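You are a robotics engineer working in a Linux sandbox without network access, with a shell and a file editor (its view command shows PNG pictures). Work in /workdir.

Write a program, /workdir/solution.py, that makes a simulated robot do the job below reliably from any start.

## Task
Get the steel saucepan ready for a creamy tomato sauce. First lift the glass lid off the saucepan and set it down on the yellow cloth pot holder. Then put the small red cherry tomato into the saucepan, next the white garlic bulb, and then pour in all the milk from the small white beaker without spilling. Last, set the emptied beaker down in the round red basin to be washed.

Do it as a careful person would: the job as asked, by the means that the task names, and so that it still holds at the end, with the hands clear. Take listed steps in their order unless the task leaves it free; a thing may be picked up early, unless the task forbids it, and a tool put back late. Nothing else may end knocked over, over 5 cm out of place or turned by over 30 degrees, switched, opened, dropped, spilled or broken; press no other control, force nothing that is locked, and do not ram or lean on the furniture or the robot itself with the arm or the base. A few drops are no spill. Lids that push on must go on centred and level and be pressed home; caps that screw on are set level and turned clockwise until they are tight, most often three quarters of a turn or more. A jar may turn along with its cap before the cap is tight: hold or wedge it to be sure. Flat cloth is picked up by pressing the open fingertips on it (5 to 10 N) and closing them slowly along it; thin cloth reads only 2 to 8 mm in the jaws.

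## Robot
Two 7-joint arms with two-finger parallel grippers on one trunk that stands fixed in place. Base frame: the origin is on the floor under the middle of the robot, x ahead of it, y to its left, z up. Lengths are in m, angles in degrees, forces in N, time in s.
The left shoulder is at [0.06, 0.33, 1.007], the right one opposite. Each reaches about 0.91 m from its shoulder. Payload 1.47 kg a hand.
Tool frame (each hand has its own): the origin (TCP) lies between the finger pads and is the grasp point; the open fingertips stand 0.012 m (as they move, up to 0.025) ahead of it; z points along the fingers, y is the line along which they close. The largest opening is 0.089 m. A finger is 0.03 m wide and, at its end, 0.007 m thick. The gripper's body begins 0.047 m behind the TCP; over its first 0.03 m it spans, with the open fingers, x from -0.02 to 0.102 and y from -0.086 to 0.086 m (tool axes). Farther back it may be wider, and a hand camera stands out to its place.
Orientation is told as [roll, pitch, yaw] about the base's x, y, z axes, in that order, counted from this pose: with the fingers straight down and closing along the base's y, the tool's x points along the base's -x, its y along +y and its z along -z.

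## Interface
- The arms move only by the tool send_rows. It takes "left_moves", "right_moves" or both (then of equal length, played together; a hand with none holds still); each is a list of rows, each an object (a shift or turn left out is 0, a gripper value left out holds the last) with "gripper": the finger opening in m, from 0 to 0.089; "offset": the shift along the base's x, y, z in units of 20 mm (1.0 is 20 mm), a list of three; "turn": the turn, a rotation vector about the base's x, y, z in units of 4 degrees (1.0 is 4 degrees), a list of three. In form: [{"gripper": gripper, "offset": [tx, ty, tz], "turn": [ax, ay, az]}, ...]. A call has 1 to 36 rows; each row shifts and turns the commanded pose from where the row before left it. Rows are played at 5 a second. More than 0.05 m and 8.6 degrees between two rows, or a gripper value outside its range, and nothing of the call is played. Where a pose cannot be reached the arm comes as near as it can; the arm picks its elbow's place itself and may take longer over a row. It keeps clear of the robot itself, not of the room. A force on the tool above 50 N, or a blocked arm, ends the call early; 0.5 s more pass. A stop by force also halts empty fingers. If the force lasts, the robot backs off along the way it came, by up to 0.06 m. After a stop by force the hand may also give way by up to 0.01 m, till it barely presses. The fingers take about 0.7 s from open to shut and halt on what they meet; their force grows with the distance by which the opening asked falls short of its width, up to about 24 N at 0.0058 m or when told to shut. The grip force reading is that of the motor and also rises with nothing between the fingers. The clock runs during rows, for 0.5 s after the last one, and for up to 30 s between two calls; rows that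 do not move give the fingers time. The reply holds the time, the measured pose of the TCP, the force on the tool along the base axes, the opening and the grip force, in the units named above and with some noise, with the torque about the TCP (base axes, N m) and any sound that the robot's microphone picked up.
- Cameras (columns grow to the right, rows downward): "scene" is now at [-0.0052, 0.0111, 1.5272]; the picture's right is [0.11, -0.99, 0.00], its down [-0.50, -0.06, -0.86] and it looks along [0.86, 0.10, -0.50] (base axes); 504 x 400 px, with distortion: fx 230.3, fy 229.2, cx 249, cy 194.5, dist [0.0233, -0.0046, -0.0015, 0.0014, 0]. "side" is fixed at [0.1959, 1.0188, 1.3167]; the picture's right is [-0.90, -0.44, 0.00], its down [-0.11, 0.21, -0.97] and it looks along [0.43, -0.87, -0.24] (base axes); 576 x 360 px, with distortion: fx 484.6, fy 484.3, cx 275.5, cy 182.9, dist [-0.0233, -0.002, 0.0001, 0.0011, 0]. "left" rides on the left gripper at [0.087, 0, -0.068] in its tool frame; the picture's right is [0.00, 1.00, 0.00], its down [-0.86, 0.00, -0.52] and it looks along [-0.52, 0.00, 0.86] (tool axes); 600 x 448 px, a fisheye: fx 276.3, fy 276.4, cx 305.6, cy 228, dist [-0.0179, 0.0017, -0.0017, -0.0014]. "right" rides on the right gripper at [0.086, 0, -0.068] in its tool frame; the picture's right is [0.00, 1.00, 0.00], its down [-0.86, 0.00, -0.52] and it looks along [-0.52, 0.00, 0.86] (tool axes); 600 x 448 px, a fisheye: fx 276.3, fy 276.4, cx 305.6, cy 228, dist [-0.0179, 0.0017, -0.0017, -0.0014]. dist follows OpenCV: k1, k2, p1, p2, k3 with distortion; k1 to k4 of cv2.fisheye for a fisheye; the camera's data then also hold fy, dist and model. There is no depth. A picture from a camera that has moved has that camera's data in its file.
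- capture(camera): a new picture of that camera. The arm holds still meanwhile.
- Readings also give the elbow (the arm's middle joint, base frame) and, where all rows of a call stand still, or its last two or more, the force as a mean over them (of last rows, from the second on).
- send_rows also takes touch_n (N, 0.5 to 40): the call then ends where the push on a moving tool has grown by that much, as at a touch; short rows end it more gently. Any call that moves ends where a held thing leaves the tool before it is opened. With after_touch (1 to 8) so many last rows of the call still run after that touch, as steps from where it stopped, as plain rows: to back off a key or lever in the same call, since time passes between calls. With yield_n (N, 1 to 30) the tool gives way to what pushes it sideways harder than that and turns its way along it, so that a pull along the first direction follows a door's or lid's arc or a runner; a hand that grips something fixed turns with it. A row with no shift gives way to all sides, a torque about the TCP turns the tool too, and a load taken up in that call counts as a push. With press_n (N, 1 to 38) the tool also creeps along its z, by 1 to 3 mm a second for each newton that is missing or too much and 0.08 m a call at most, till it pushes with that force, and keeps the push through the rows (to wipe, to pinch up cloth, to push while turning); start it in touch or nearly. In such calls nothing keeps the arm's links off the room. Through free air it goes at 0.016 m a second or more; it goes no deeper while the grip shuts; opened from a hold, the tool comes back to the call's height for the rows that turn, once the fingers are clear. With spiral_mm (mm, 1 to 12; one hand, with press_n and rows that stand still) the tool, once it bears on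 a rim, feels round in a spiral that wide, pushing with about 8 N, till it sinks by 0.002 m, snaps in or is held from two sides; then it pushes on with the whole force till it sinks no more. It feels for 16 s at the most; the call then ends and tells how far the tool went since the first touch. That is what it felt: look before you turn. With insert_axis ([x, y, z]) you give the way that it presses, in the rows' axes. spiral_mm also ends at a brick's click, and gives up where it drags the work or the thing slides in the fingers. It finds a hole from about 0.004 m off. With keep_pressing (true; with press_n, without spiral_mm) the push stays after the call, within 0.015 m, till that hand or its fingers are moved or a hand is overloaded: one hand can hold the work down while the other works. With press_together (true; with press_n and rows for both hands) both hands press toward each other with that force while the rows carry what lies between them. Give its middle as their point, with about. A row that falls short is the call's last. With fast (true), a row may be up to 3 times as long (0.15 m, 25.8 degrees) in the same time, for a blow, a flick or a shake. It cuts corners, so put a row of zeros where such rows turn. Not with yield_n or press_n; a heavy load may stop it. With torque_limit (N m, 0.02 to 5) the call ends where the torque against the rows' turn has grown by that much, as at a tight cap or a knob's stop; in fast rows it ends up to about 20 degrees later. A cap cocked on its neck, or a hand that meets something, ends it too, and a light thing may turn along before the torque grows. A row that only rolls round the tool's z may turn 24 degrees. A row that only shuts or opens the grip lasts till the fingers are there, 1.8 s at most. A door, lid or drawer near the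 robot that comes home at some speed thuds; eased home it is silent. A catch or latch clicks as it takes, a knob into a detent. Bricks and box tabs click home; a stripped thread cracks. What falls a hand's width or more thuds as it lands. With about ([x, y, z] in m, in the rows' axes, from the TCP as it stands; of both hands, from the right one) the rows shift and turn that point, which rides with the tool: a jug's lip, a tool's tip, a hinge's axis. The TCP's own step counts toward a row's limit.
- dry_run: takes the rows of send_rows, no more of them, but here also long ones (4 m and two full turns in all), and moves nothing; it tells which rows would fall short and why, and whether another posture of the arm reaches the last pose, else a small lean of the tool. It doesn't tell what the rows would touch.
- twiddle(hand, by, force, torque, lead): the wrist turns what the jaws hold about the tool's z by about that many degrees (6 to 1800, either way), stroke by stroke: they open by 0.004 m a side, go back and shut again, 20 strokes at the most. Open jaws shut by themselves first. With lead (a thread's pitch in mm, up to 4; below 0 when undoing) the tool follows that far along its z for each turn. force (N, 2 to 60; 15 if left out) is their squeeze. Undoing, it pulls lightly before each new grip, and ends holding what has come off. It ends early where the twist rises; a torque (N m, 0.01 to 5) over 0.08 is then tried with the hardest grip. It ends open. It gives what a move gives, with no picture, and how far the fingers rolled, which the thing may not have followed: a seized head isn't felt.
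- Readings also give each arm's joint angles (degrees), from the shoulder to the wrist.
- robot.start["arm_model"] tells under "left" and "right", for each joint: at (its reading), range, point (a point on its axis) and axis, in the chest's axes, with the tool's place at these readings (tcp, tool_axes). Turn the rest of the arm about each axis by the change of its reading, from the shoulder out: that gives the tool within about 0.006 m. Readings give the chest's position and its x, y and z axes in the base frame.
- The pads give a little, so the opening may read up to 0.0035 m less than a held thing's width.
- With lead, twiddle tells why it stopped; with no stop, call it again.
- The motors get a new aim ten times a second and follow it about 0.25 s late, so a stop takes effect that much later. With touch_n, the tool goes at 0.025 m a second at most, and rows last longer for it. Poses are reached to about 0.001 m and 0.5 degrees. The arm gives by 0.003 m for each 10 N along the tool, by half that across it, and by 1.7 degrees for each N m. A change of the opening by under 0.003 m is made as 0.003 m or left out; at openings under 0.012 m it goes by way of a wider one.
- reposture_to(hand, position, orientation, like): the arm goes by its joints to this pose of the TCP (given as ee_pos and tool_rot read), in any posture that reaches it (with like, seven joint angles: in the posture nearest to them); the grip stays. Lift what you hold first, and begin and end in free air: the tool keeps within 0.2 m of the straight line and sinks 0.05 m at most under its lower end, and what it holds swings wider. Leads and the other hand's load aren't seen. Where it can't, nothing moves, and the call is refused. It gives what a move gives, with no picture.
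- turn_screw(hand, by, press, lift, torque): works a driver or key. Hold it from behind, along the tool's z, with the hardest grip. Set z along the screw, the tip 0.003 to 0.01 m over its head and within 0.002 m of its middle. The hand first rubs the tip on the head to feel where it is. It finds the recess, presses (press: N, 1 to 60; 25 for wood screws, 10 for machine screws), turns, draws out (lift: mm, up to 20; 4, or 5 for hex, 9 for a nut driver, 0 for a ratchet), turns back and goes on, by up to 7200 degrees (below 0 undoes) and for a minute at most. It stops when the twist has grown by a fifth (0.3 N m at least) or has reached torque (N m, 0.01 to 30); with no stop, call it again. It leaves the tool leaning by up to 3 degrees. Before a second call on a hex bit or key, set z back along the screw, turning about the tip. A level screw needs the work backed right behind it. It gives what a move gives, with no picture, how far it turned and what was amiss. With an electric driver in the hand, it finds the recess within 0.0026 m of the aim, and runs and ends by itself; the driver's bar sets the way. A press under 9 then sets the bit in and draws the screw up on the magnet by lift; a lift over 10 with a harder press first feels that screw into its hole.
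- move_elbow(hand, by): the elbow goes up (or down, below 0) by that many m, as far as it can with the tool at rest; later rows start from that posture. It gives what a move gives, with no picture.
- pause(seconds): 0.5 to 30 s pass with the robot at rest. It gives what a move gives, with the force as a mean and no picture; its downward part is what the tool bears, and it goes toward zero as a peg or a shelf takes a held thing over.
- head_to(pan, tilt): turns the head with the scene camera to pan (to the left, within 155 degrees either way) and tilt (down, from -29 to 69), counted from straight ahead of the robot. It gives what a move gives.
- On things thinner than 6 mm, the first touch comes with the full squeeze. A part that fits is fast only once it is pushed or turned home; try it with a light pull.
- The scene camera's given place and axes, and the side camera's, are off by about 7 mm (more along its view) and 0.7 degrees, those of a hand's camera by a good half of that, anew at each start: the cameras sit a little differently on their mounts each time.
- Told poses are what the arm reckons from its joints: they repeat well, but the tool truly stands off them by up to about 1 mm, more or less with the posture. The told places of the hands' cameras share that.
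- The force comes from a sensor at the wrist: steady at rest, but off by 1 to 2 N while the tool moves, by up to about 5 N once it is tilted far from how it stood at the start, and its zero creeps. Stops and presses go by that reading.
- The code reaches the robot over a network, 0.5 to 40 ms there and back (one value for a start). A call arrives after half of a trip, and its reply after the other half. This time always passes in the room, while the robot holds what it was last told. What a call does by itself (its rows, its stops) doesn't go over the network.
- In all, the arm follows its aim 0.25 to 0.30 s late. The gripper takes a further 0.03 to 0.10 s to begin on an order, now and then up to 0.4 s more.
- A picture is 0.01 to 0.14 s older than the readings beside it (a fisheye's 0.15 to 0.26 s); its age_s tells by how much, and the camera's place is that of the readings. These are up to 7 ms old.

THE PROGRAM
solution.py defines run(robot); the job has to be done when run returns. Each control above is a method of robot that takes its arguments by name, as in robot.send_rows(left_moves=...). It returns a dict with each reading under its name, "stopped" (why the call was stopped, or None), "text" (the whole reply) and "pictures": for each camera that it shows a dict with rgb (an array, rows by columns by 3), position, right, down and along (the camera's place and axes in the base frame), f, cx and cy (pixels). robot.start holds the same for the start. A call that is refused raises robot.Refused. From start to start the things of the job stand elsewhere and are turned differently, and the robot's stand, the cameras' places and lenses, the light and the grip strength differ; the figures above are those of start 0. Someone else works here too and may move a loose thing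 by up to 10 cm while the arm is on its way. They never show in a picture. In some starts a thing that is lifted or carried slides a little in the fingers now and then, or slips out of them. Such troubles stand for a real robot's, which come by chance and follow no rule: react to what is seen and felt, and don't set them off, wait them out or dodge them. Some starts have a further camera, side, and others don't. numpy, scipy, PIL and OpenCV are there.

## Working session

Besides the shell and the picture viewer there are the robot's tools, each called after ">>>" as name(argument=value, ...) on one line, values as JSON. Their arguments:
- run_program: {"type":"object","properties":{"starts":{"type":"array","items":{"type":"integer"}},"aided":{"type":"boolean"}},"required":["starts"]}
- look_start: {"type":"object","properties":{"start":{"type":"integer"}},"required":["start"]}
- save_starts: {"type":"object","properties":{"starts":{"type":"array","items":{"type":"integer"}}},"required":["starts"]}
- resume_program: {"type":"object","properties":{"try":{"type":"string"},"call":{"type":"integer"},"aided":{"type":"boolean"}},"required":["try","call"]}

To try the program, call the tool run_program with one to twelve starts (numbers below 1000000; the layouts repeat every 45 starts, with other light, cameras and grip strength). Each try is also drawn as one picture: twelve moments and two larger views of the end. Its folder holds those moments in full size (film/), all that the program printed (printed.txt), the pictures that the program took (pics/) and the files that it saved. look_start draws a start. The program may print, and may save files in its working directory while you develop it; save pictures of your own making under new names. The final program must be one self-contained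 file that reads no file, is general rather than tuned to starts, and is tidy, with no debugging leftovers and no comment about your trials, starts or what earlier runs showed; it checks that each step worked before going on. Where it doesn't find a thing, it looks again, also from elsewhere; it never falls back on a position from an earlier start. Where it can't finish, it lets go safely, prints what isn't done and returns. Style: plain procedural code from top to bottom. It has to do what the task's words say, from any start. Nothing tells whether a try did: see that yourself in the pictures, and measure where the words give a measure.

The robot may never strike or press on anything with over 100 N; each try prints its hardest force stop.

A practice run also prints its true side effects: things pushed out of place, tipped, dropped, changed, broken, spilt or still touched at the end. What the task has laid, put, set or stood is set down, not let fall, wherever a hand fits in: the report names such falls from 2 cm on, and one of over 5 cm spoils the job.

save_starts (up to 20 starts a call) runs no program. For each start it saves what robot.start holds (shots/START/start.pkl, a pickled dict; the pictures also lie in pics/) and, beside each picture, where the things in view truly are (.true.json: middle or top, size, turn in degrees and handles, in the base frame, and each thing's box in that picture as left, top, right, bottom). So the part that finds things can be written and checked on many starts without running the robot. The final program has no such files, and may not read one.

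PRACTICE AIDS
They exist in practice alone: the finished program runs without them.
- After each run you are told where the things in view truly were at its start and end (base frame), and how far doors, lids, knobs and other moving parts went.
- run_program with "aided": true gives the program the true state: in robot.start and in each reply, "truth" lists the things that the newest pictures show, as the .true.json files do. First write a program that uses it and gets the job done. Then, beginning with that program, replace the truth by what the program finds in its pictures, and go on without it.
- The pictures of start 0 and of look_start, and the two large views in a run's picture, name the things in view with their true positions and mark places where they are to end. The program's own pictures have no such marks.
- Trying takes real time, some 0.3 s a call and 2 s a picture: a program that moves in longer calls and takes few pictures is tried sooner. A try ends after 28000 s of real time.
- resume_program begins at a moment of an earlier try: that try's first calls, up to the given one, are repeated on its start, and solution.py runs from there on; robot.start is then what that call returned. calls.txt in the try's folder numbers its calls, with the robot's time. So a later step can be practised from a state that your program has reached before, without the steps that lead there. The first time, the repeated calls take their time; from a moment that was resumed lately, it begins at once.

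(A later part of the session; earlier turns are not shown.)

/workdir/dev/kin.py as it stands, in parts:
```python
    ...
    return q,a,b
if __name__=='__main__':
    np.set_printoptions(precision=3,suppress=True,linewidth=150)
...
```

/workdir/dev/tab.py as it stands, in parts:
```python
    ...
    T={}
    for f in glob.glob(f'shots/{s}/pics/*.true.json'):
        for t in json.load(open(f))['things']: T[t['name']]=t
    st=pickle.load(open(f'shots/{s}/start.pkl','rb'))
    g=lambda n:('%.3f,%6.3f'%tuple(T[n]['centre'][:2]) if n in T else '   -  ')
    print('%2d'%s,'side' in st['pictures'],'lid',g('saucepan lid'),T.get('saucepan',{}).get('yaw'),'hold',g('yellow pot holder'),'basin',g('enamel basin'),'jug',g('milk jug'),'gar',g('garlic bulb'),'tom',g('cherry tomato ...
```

View /tmp/a.png

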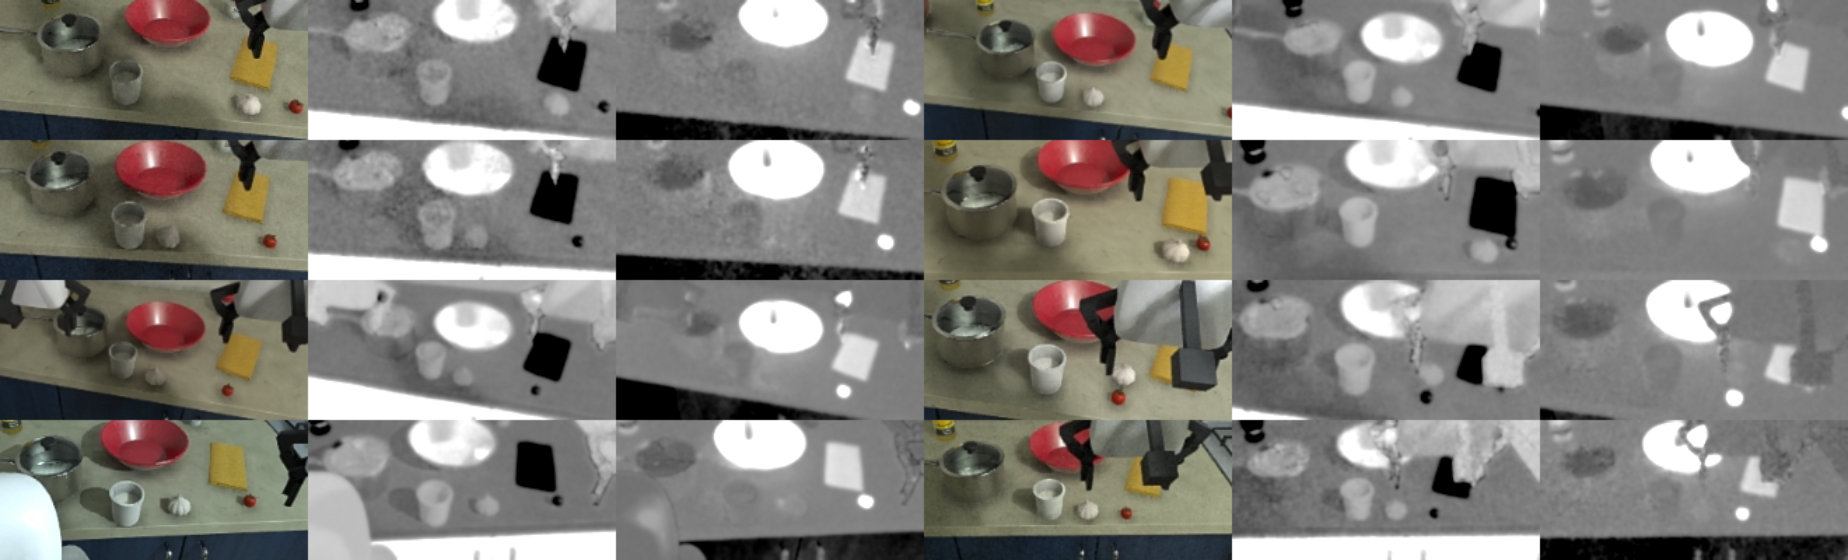

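```bash
cd /workdir
cat > dev/p1_head.py <<'E'
"""Get the saucepan ready: lid onto the pot holder, tomato and garlic into the pan,
milk poured in, beaker into the basin.

All that is known of the robot and the counter lives in one dict, `cell`. A place is
the middle of a thing's foot in the base frame; a pose is (TCP, tool axes as columns);
a route is a list of poses. Lengths are in m, angles in degrees unless said otherwise.
"""
import itertools

import cv2
import numpy as np
from scipy.spatial.transform import Rotation

UP = np.array([0.0, 0.0, 1.0])
FINGERS_DOWN = np.diag([-1.0, 1.0, -1.0])
OTHER = {"left": "right", "right": "left"}
OPEN = 0.089

# The kitchen: counter height and depth, and the wall shelf above it.
COUNTER = 0.90
COUNTER_DEPTH = 0.60
SHELF_UNDERSIDE = 1.41
SHELF_SETBACK = 0.17

# Round things as (radius, height) lines, and half the thickness of those lines.
BODY = {
    "pan": ([(0.080, 0.010), (0.082, 0.094), (0.087, 0.095)], 0.002),
    "basin": ([(0.075, 0.005), (0.128, 0.070)], 0.002),
    "beaker": ([(0.028, 0.002), (0.033, 0.070), (0.036, 0.083), (0.0, 0.083)], 0.002),
    "lid": ([(0.076, 0.005), (0.085, 0.010), (0.0, 0.024), (0.0, 0.054), (0.014, 0.054)], 0.005),
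    "garlic": ([(0.006, 0.022), (0.0, 0.029)], 0.022),
    "tomato": ([(0.001, 0.013), (0.0, 0.014)], 0.014),
}

# Height above the counter at which a thing comes to rest in or on another.
FLOOR = {"counter": 0.0, "pan": 0.003, "basin": 0.005, "cloth": 0.008}
LID_ON_PAN = 0.086
PAN_RIM = 0.097
BEAKER_RIM = (0.036, 0.085)

# How each thing is held: the height gripped, its width there, the opening on the way in,
# how far the fingertips may reach below that height, and the tool pitches in order of liking.
GRIP = {
    "lid": dict(height=0.052, width=0.038, opening=0.075, drop=0.019, pitches=(45, 40, 55, 35, 30, 25, 20)),
    "tomato": dict(height=0.013, width=0.030, opening=0.055, drop=0.011, pitches=(90, 83, 76)),
    "garlic": dict(height=0.022, width=0.054, opening=0.082, drop=0.017, pitches=(80, 90, 70, 60)),
    "beaker": dict(height=0.052, width=0.067, opening=OPEN, drop=0.0185, pitches=(28, 24, 32, 20)),
}


class Stuck(Exception):
    """A step of the job cannot be completed."""

E
cat > dev/p2_arm.py <<'E'

# ---------------------------------------------------------------- the arms' geometry

def turn_about(axis, radians):
    x, y, z = axis
    cross = np.array([[0.0, -z, y], [z, 0.0, -x], [-y, x, 0.0]])
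    return np.eye(3) + np.sin(radians) * cross + (1 - np.cos(radians)) * cross @ cross


def heading(azimuth):
    return np.array([np.cos(np.radians(azimuth)), np.sin(np.radians(azimuth)), 0.0])


def bearing(vector):
    return np.degrees(np.arctan2(vector[1], vector[0]))


def apart(a, b):
    """Distance of two places as seen from above."""
    return float(np.hypot(a[0] - b[0], a[1] - b[1]))


def aim(azimuth, pitch, roll=0.0):
    """Tool axes with the fingers pitched down by `pitch`; without roll the camera is on top."""
    return Rotation.from_euler("ZYZ", [azimuth, 90 + pitch, 180 + roll], degrees=True).as_matrix()


def read_arm(start, hand):
    told = start["arm_model"][hand]
    chest, axes = np.array(start["chest position"]), np.array(start["chest axes"])
    joint_axes = np.array(told["axis"]) @ axes
    return dict(at=np.radians(told["at"]), range=np.radians(told["range"]),
                points=chest + np.array(told["point"]) @ axes,
                axes=joint_axes / np.linalg.norm(joint_axes, axis=1, keepdims=True),
                tcp=chest + np.array(told["tcp"]) @ axes,
                tool=Rotation.from_matrix((np.array(told["tool_axes"]) @ axes).T).as_matrix())


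def forward(arm, joints):
    """The tool's pose, and a point on and the direction of each joint's axis."""
    turn, shift, points, axes = np.eye(3), np.zeros(3), [], []
    for point, axis, angle in zip(arm["points"], arm["axes"], joints - arm["at"]):
        points.append(turn @ point + shift)
        axes.append(turn @ axis)
        turn = turn @ turn_about(axis, angle)
        shift = points[-1] - turn @ point
    return (turn @ arm["tcp"] + shift, turn @ arm["tool"]), np.array(points), np.array(axes)


def inverse(arm, joints, pose):
    """Joint angles (radians) for a pose by the least motion from `joints`, or None."""
    for _ in range(25):
        (tcp, tool), points, axes = forward(arm, joints)
        error = np.r_[pose[0] - tcp, Rotation.from_matrix(pose[1] @ tool.T).as_rotvec()]
        if np.abs(error).max() < 5e-4:
            return joints
        jacobian = np.vstack([np.cross(axes, tcp - points).T, axes.T])
        step = jacobian.T @ np.linalg.solve(jacobian @ jacobian.T + 1e-4 * np.eye(6), error)
        joints = joints + step * min(1.0, 0.4 / np.abs(step).max())
    return None


def posture(arm, pose):
    """The elbow-up posture for a pose, or None."""
    wrist = pose[0] - 0.25 * pose[1][:, 2] - arm["points"][0]
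    if np.linalg.norm(wrist) > 0.73:
        return None
    swing = np.radians(bearing(wrist + 0.1 * (pose[0] - arm["points"][0]))) * arm["axes"][0][2]
    return inverse(arm, np.array([swing, 0.0, 0.0, 1.9, 0.0, 0.7, 0.0]), pose)


def blend(a, b, share):
    """The pose that share of the way from pose a to pose b."""
    turn = Rotation.from_matrix(b[1] @ a[1].T).as_rotvec()
    return a[0] + share * (b[0] - a[0]), Rotation.from_rotvec(share * turn).as_matrix() @ a[1]


def steps_between(a, b, metres, degrees):
    turn = np.degrees(Rotation.from_matrix(b[1] @ a[1].T).magnitude())
    return int(np.ceil(max(np.linalg.norm(b[0] - a[0]) / metres, turn / degrees, 1)))


def shifted(pose, shift):
    return pose[0] + shift, pose[1]


def fingertips(opening):
    """How far ahead of the TCP the fingertips stand."""
    return np.interp(opening, [0.0, 0.03, 0.056, 0.075, OPEN], [0.025, 0.024, 0.021, 0.0165, 0.012])


def chain(corners, spacing):
    corners = np.array(corners, float)
    return np.vstack([np.linspace(a, b, int(np.linalg.norm(b - a) / spacing) + 2)
                      for a, b in zip(corners, corners[1:])])


def tool_balls(opening):
    """The gripper as balls (x, y, z, radius) in the tool frame."""
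    tip, pad = fingertips(opening), opening / 2
    knuckle = [np.interp(opening, [0.03, 0.056, OPEN], v) for v in ([0.065, 0.075, 0.086], [-0.048, -0.055, -0.07])]
    finger = chain([(0.012, pad + 0.004, tip - 0.003, 0.003), (0.012, pad + 0.010, tip - 0.015, 0.003),
                    (0.012, pad + 0.014, tip - 0.045, 0.003), (0.005, knuckle[0] - 0.003, knuckle[1], 0.003),
                    (0.005, 0.05, knuckle[1] - 0.04, 0.003)], 0.009)
    palm = chain([(0.017, 0.0, -0.055, 0.008), (0.017, 0.043, -0.055, 0.008), (0.022, 0.03, -0.15, 0.014)], 0.014)
    quarter = np.vstack([finger, palm])
    middle = chain([(0.095, 0, -0.08, 0.019), (0.02, 0, -0.13, 0.016), (0, 0, -0.17, 0.042), (0, 0, -0.26, 0.045)], 0.02)
    return np.vstack([quarter * (x, y, 1, 1) for x in (1, -1) for y in (1, -1)] + [middle])


def thing_balls(name, grip_point, grip_axes):
    """A held thing as balls in the tool frame; `grip_axes` are the tool's when it stood upright."""
    line, thickness = BODY[name]
    rings = [heading(angle) * radius + UP * (height - GRIP[name]["height"])
             for radius, height in chain(line, 0.015) for angle in np.linspace(0, 360, int(radius * 350) + 2)[1:]]
    return np.c_[np.array(rings) @ grip_axes + grip_point, np.full(len(rings), thickness)]


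def placed(balls, pose):
    return np.c_[balls[:, :3] @ pose[1].T + pose[0], balls[:, 3]]


def link_balls(points, axes):
    """The forearm and wrist as balls in the base frame."""
    centres = np.vstack([np.linspace(points[3], points[5], 6), points[5] + np.outer([-0.03, 0.03], axes[5]), points[6]])
    return np.c_[centres, np.full(len(centres), 0.048)]


def inset(cell, points):
    """How far in from the counter's front edge these points lie."""
    return np.asarray(points)[..., :3] @ cell["inward"] - cell["edge"]


def gap_to_things(cell, balls, skip=()):
    """The least distance between these balls and the things on the counter."""
    least = 1.0
    for name, place in cell["places"].items():
        if name in skip or name not in BODY:
            continue
        line, thickness = BODY[name]
        flat = np.c_[np.hypot(balls[:, 0] - place[0], balls[:, 1] - place[1]), balls[:, 2] - place[2]]
        for a, b in zip(np.array(line), np.array(line[1:])):
            share = np.clip((flat - a) @ (b - a) / ((b - a) @ (b - a)), 0, 1)
            gaps = np.hypot(*(flat - a - np.outer(share, b - a)).T) - thickness - balls[:, 3]
            least = min(least, gaps.min())
    return least


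def gap_to_room(cell, balls):
    """The least distance between these balls and the counter or the shelf."""
    depth, height = inset(cell, balls), balls[:, 2]
    to_counter = np.hypot(np.maximum(-depth, 0), np.maximum(height - COUNTER, 0))
    to_shelf = np.hypot(np.maximum(SHELF_SETBACK - depth, 0), np.maximum(SHELF_UNDERSIDE - height, 0))
    return (np.minimum(to_counter, to_shelf) - balls[:, 3]).min()


def strain(cell, hand, joints, balls, skip=()):
    """The cost of a posture: zero with room to spare, infinite at a limit or a collision."""
    arm = cell["arms"][hand]
    if joints is None:
        return np.inf
    pose, points, axes = forward(arm, joints)
    links = link_balls(points, axes)
    to_limit = np.degrees(np.minimum(joints - arm["range"][:, 0], arm["range"][:, 1] - joints).min())
    bend = np.degrees(joints[3])
    wide_gap = min(gap_to_room(cell, links), gap_to_things(cell, links, skip))
    gap = gap_to_things(cell, placed(balls, pose), skip)
    if to_limit < 5 or bend < 40 or wide_gap < 0.008 or gap < 0.002:
        return np.inf
    return (max(0, 20 - to_limit) / 10 + max(0, 65 - bend) / 12
            + max(0, 0.03 - wide_gap) / 0.01 + max(0, 0.022 - gap) / 0.005)


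def rehearse(cell, hand, joints, route, balls, skip=()):
    """Follow a route in the model: its worst strain and the joint angles at its end."""
    arm = cell["arms"][hand]
    joints = posture(arm, route[0]) if joints is None else joints
    worst = strain(cell, hand, joints, balls, skip)
    if worst == np.inf:
        return worst, None
    for a, b in zip([forward(arm, joints)[0]] + route, route):
        count = steps_between(a, b, 0.015, 8)
        for step in range(1, count + 1):
            joints = inverse(arm, joints, blend(a, b, step / count))
            worst = max(worst, strain(cell, hand, joints, balls, skip))
            if worst == np.inf:
                return worst, None
    return worst, joints


# ---------------------------------------------------------------- moving the arms

def tool_pose(cell, hand):
    turn = Rotation.from_euler("xyz", cell["now"][hand + "_tool_rot"], degrees=True)
    return np.array(cell["now"][hand + "_ee_pos"]), turn.as_matrix() @ FINGERS_DOWN


def joint_angles(cell, hand):
    return np.radians(cell["now"][hand + "_joint angles"])


def width(cell, hand):
    return cell["now"][hand + "_width"]


def rows_through(poses):
    return [{"offset": ((b[0] - a[0]) / 0.02).tolist(),
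             "turn": (Rotation.from_matrix(b[1] @ a[1].T).as_rotvec(degrees=True) / 4).tolist()}
            for a, b in zip(poses, poses[1:])]


def play(cell, hand, rows, **options):
    """Send rows; tell whether all of them were played."""
    for first in range(0, len(rows), 36):
        cell["now"] = cell["robot"].send_rows(**{hand + "_moves": rows[first:first + 36]}, **options)
        if cell["now"]["stopped"]:
            return False
    return True


def move(cell, hand, goal, pace=1.0, **options):
    """Go straight to a pose, easing in and out; tell whether the tool got there."""
    start = tool_pose(cell, hand)
    count = steps_between(start, goal, 0.022 * pace, 4.5 * pace) + 1
    count = max(min(count, 36), steps_between(start, goal, 0.03, 5.3))
    shares = (1 - np.cos(np.linspace(0, np.pi, count + 1))) / 2
    played = play(cell, hand, rows_through([blend(start, goal, share) for share in shares]), **options)
    return played and steps_between(tool_pose(cell, hand), goal, 0.008, 4) == 1


def creep(cell, hand, shift, force):
    """Move slowly until the tool bears on something; tell whether it did."""
    count = int(np.ceil(np.linalg.norm(shift) / 0.0015))
    return not play(cell, hand, [{"offset": (shift / count / 0.02).tolist()}] * count, touch_n=force)


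def set_opening(cell, hand, opening):
    """Bring the fingers to an opening in small steps."""
    count = int(abs(opening - width(cell, hand)) / 0.012) + 1
    values = np.linspace(width(cell, hand), opening, count + 1)[1:]
    play(cell, hand, [{"gripper": float(np.clip(value, 0, OPEN))} for value in values] + [{}] * 2)


def weigh(cell, hand):
    """The load on the hand in N, with the sensor's offset still in it."""
    cell["now"] = cell["robot"].pause(seconds=1.0)
    return -cell["now"][hand + "_force"][2]


def swing_is_free(cell, hand, start, end):
    balls = tool_balls(OPEN)
    for share in np.linspace(0, 1, 25)[2:]:
        pose, points, axes = forward(cell["arms"][hand], start + share * (end - start))
        everything = np.vstack([placed(balls, pose), link_balls(points, axes)])
        if min(gap_to_room(cell, everything), gap_to_things(cell, everything)) < 0.008:
            return False
    return True


def swing_by_joints(cell, hand, end, pose=None):
    """Go to a posture in short legs, so that the arm keeps to the way that was checked."""
    start = joint_angles(cell, hand)
    legs = int(np.abs(end - start)[:6].max() / np.radians(50)) + 1
    for leg in range(1, legs + 1):
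        joints = start + (end - start) * leg / legs
        tcp, tool = pose if pose and leg == legs else forward(cell["arms"][hand], joints)[0]
        angles = Rotation.from_matrix(tool @ FINGERS_DOWN).as_euler("xyz", degrees=True)
        cell["now"] = cell["robot"].reposture_to(hand=hand, position=tcp.tolist(), orientation=angles.tolist(),
                                                 like=np.degrees(joints).tolist())
        if cell["now"]["stopped"]:
            raise Stuck(f"the {hand} arm was stopped: {cell['now']['stopped']}")


def swing(cell, hand, pose):
    """Take the empty hand to a pose in the elbow-up posture, lifting it on the way if need be."""
    arm = cell["arms"][hand]
    start, end = joint_angles(cell, hand), posture(arm, pose)
    for lift in (0.0, 0.1, 0.2, 0.35, 0.5):
        raised = np.array([0, lift, 0, 0, 0, 0, 0])
        way = [start, start - raised, end - raised, end] if lift else [start, end]
        if all(swing_is_free(cell, hand, a, b) for a, b in zip(way, way[1:])):
            for joints in way[1:-1]:
                swing_by_joints(cell, hand, joints)
            swing_by_joints(cell, hand, end, pose)
            return
    raise Stuck(f"the {hand} arm has no free way")


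def park(cell, hand):
    """Fold the arm out to its own side, clear of the counter and of the head's view."""
    if hand in cell["parked"]:
        return
    azimuth = bearing(cell["inward"]) + (65 if hand == "left" else -65)
    shoulder = cell["arms"][hand]["points"][0]
    swing(cell, hand, (shoulder + 0.34 * heading(azimuth) + 0.17 * UP, aim(azimuth, 70)))
    cell["parked"].add(hand)


def bring(cell, hand, pose):
    """Park the other arm and bring this one out."""
    park(cell, OTHER[hand])
    cell["parked"].discard(hand)
    swing(cell, hand, pose)

E
cat > dev/p4_plan.py <<'E'

# ---------------------------------------------------------------- choosing hands, grips and routes

def cheapest(options, judge):
    """Of (cost, option) pairs, the pair that is cheapest once the judge's cost is added."""
    best = np.inf, None
    for cost, option in sorted(options, key=lambda pair: pair[0]):
        if cost >= best[0]:
            break
        cost += judge(option)
        if cost < best[0]:
            best = cost, option
    return best


def outward(cell, hand, place):
    return bearing(place - cell["arms"][hand]["points"][0])


def grip_point(name, pitch):
    """Where in the tool frame a thing is held, with the fingers as deep as its shape allows."""
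    grip, angle = GRIP[name], np.radians(pitch)
    past = (grip["drop"] - 0.014 * np.cos(angle)) / np.sin(angle)
    return UP * (fingertips(grip["width"]) - min(past, 0.017))


def holding_pose(name, place, point, axes):
    return place + UP * GRIP[name]["height"] - axes @ point, axes


def tool_turns(cell, hand, name, place, pitch):
    """(cost, tool axes) for the ways to hold a thing at a place."""
    azimuth = outward(cell, hand, place)
    if name in ("lid", "beaker"):
        return [(abs(turn) / 30, aim(azimuth + turn, pitch)) for turn in range(-100, 101, 10)]
    return [(abs(roll) / 90, aim(azimuth, pitch, roll)) for roll in range(-120, 121, 15)
            if abs(np.sin(np.radians(roll))) * (90 - pitch) < 11]


def hover_over(cell, hand, pose):
    """The pose from which a hand looks at a grip and comes down to it."""
    pull = pose[1][:, 2] * (1, 1, 0) * 0.05 + heading(outward(cell, hand, pose[0])) * 0.035
    return pose[0] * (1, 1, 0) - pull + UP * max(pose[0][2] + 0.07, COUNTER + 0.16), pose[1]


def way_in(cell, hand, pose):
    return [hover_over(cell, hand, pose), shifted(pose, -0.05 * pose[1][:, 2]), pose]


def plan_pick(cell, hand, name, place, pitch):
    """(cost, route) for the open hand, from hovering down to the grip."""
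    point, balls = grip_point(name, pitch), tool_balls(GRIP[name]["opening"])
    options = [(cost, way_in(cell, hand, holding_pose(name, place, point, axes)))
               for cost, axes in tool_turns(cell, hand, name, place, pitch)]

    def judge(route):
        if gap_to_things(cell, placed(balls, route[-1]), [name]) < 0.002:
            return np.inf
        return rehearse(cell, hand, None, route, balls, [name])[0]

    return cheapest(options, judge)


def load_of(name, pitch, axes):
    """What is to be known of a thing held by a tool with these axes."""
    point = grip_point(name, pitch)
    balls = np.vstack([tool_balls(GRIP[name]["width"] + 0.008), thing_balls(name, point, axes)])
    return dict(name=name, pitch=pitch, point=point, upright=axes[2], balls=balls)


def spots_in(cell, hand, name, goal, place):
    """(cost, place) for the spots on or in a goal where a thing may be set down."""
    radii = {"cloth": (0.012,), "basin": (0.015, 0.03), "pan": (0.015, 0.03, 0.045), "counter": ()}[goal]
    liked = 0.04 if (name, goal) == ("tomato", "pan") else 0.0
    azimuth = outward(cell, hand, place)
    shifts = [0 * UP] + [radius * heading(azimuth + turn) for radius in radii for turn in range(0, 360, 45)]
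    return [(abs(np.linalg.norm(shift) - liked) / 0.015, (place + shift) * (1, 1, 0) + UP * (COUNTER + FLOOR[goal]))
            for shift in shifts]


def plan_place(cell, hand, load, goal, place, joints=None):
    """(cost, route) that carries a load over its goal and lowers it; from `joints` if given."""
    name, options = load["name"], []
    pitches = [load["pitch"]] if name in ("lid", "beaker") else [90, 83, 76, 69, 62]
    for (spot_cost, spot), pitch in itertools.product(spots_in(cell, hand, name, goal, place), pitches):
        for turn_cost, axes in tool_turns(cell, hand, name, spot, pitch):
            pose = holding_pose(name, spot, load["point"], axes)
            for rise in (0.04, 0.12) if goal == "counter" else (0.12,):
                above = shifted(pose, UP * (COUNTER + rise - spot[2]))
                options.append((spot_cost + turn_cost + abs(pitch - load["pitch"]) / 20 + rise * 10, [above, pose]))

    def with_lift(route):
        if joints is None:
            return route
        now = forward(cell["arms"][hand], joints)[0]
        rise = route[0][0][2] - now[0][2]
        return [shifted(now, UP * rise)] + route if rise > 0.005 else route

    def judge(route):
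        if gap_to_things(cell, placed(load["balls"], route[-1]), [name]) < 0.002:
            return np.inf
        return rehearse(cell, hand, joints, with_lift(route), load["balls"], [name])[0]

    cost, route = cheapest(options, judge)
    return cost, route and with_lift(route)


def pouring_pose(cell, load, azimuth, roll, short):
    """The lowest pose at this roll in which the beaker's lip is over the middle of the pan."""
    axes = aim(azimuth, load["pitch"], roll)
    mouth = axes @ load["upright"]
    downhill = mouth * mouth[2] - UP
    rim_middle = axes @ load["point"] + mouth * (BEAKER_RIM[1] - GRIP["beaker"]["height"])
    lip = rim_middle + BEAKER_RIM[0] * downhill / np.linalg.norm(downhill)
    flow = mouth * (1, 1, 0) / np.hypot(mouth[0], mouth[1])
    target = cell["places"]["pan"] - 0.012 * flow - short * heading(azimuth) + UP * (PAN_RIM + 0.012)
    pose = target - lip, axes
    while gap_to_things(cell, placed(load["balls"], pose), ["beaker"]) < 0.018:
        pose = shifted(pose, 0.003 * UP)
    return pose


def plan_pour(cell, hand, load, joints=None):
    """(cost, route) that takes the upright beaker over the pan and rolls it till it is mouth down."""
    slope = np.radians(load["pitch"])
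    full_roll = np.degrees(np.arccos((np.cos(np.radians(112)) - np.sin(slope) ** 2) / np.cos(slope) ** 2))
    azimuth = outward(cell, hand, cell["places"]["pan"])
    options = [(abs(turn) / 30 + short / 0.015, (azimuth + turn, side, short))
               for turn in range(-90, 91, 15) for side in (1, -1) for short in (0.0, 0.015, 0.03)]

    def route_for(option):
        way, side, short = option
        poses = [pouring_pose(cell, load, way, side * roll, short) for roll in np.linspace(12, full_roll, 16)]
        level = poses[0][0] * (1, 1, 0) + UP * (COUNTER + 0.12 + GRIP["beaker"]["height"]), aim(way, load["pitch"])
        return [level] + poses

    cost, option = cheapest(options, lambda option: rehearse(cell, hand, joints, route_for(option),
                                                             load["balls"], ["beaker"])[0])
    return cost, option and route_for(option)


def plan_hand(cell, name, start, goal, place, hands=("left", "right"), pour=False):
    """(cost, (hand, pitch)) for taking a thing from `start` to its goal in one grip."""
    def judge(option):
        hand, pitch = option
        cost, route = plan_pick(cell, hand, name, start, pitch)
        if route is None:
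            return cost
        load = load_of(name, pitch, route[-1][1])
        if pour:
            cost += plan_pour(cell, hand, load)[0]
        if goal and cost < np.inf:
            cost += plan_place(cell, hand, load, goal, place)[0]
        return cost

    def within_reach(hand, pitch):
        shoulder = cell["arms"][hand]["points"][0]
        reach = 0.645 + 0.26 * np.cos(np.radians(pitch - 17))
        steep_reach = reach if name in ("lid", "beaker") else 0.85
        return apart(start, shoulder) < reach and (not goal or apart(place, shoulder) < steep_reach + 0.04)

    return cheapest([(0.4 * rank, (hand, pitch)) for hand in hands for rank, pitch in enumerate(GRIP[name]["pitches"])
                     if within_reach(hand, pitch)], judge)


def free_spots(cell, name):
    """(cost, place) for bare spots of the counter near the other things, cheapest first."""
    along, spots = np.cross(UP, cell["inward"]), []
    sides = [place @ along for place in cell["places"].values()]
    body = thing_balls(name, UP * GRIP[name]["height"], np.eye(3))
    for depth, side in itertools.product(np.arange(0.045, 0.3, 0.02), np.arange(min(sides), max(sides), 0.02)):
        spot = (cell["edge"] + depth) * cell["inward"] + side * along + UP * COUNTER
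        room = gap_to_things(cell, placed(body, (spot, np.eye(3))), [name])
        covered = any(apart(spot, cell["places"][other]) < 0.135 for other in ("cloth", "basin", "pan"))
        if room > 0.02 and not covered and inset(cell, body[:, :3] + spot).min() > 0.012:
            spots.append((max(0, 0.07 - room) / 0.012 + max(0, 0.1 - depth) / 0.025, spot))
    return sorted(spots, key=lambda pair: pair[0])


def plan_relay(cell, name, goal):
    """(cost, (hand, pitch, spot)): one hand leaves the thing where the other can take it on."""
    start, place = cell["places"][name], cell["places"][goal]
    shoulders = {hand: cell["arms"][hand]["points"][0] for hand in OTHER}
    second = min(OTHER, key=lambda hand: apart(place, shoulders[hand]))
    options = [(cost + sum(max(0, apart(spot, shoulder) - 0.64) for shoulder in shoulders.values()) / 0.03, spot)
               for cost, spot in free_spots(cell, name)]

    def first_leg(spot):
        return plan_hand(cell, name, start, "counter", spot, [OTHER[second]])

    def judge(spot):
        cost = first_leg(spot)[0]
        return cost if cost == np.inf else cost + plan_hand(cell, name, spot, None, None, [second])[0]

    cost, spot = cheapest(sorted(options, key=lambda pair: pair[0])[:25], judge)
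    return cost, None if spot is None else (*first_leg(spot)[1], spot)

E
cat > dev/planbench.py <<'E'
import sys,json,glob,pickle,time,numpy as np
src=''.join(open('dev/'+f).read() for f in ['p1_head.py','p2_arm.py','p4_plan.py']); exec(src)
N={'saucepan lid':'lid','yellow pot holder':'cloth','cherry tomato':'tomato','garlic bulb':'garlic','milk jug':'beaker','enamel basin':'basin'}
def mkcell(s):
    T={}
    for f in glob.glob(f'shots/{s}/pics/*.true.json'):
        for t in json.load(open(f))['things']: T[t['name']]=t
    st=pickle.load(open(f'shots/{s}/start.pkl','rb'))
    P={N[n]:np.array(t['centre'][:2]+[0.9]) for n,t in T.items() if n in N}
    P['pan']=P['lid'].copy(); P['lid'][2]=0.986
    inw=heading(T['saucepan']['yaw']-90)
    return dict(arms={h:read_arm(st,h) for h in OTHER},places=P,inward=inw,edge=P['pan']@inw-0.165,now=st)
if __name__=='__main__':
  for s in (map(int,sys.argv[1:]) if sys.argv[1:] else range(45)):
    c=mkcell(s);P=c['places'];t=time.time();o=[]
    f=lambda r:'%.1f %s'%(r[0],r[1] and [np.round(x,2).tolist() if isinstance(x,np.ndarray) else x for x in r[1]])
    o.append('lid '+f(plan_hand(c,'lid',P['lid'],'cloth',P['cloth']))); P['lid']=P['cloth']+UP*0.008
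    for n in ['tomato','garlic']:
        r=plan_hand(c,n,P[n],'pan',P['pan']); o.append(n+' '+f(r))
        if r[1] is None:
            r=plan_relay(c,n,'pan'); o.append('relay '+f(r))
            if r[1]: P[n]=r[1][2]; r=plan_hand(c,n,P[n],'pan',P['pan']); o.append(f(r))
        if r[1]:
            h,p=r[1]; rt=plan_pick(c,h,n,P[n],p)[1]; l=load_of(n,p,rt[-1][1]); rt=plan_place(c,h,l,'pan',P['pan'])[1]
            P[n]=rt[-1][0]+rt[-1][1]@l['point']-UP*GRIP[n]['height']
    o.append('beaker '+f(plan_hand(c,'beaker',P['beaker'],'basin',P['basin'],pour=True)))
    print(s,' | '.join(o).replace("'",''),'%.0fs'%(time.time()-t),flush=True)
E
python3 -c "
import numpy as np
exec(open('dev/p1_head.py').read()+open('dev/p2_arm.py').read())
print(aim(0,30).round(2), len(tool_balls(.05)))"; timeout 500 python3 dev/planbench.py 0 3 4 6 14 27
```

```text
[[ 0.5   0.    0.87]
 [ 0.   -1.    0.  ]
 [ 0.87  0.   -0.5 ]] 148
0 lid 2.9 [right, 40] | tomato inf None | relay 1.4 [right, 90, [0.6, -0.01, 0.9]] | 5.2 [left, 90] | garlic inf None | relay 1.4 [right, 80, [0.62, -0.02, 0.9]] | inf None | beaker 4.6 [left, 32] 156s
3 lid 2.9 [right, 40] | tomato inf None | relay 4.6 [right, 90, [0.6, -0.12, 0.9]] | 5.6 [left, 76] | garlic inf None | relay 3.8 [right, 70, [0.56, -0.08, 0.9]] | inf None | beaker 4.4 [left, 32] 213s
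```

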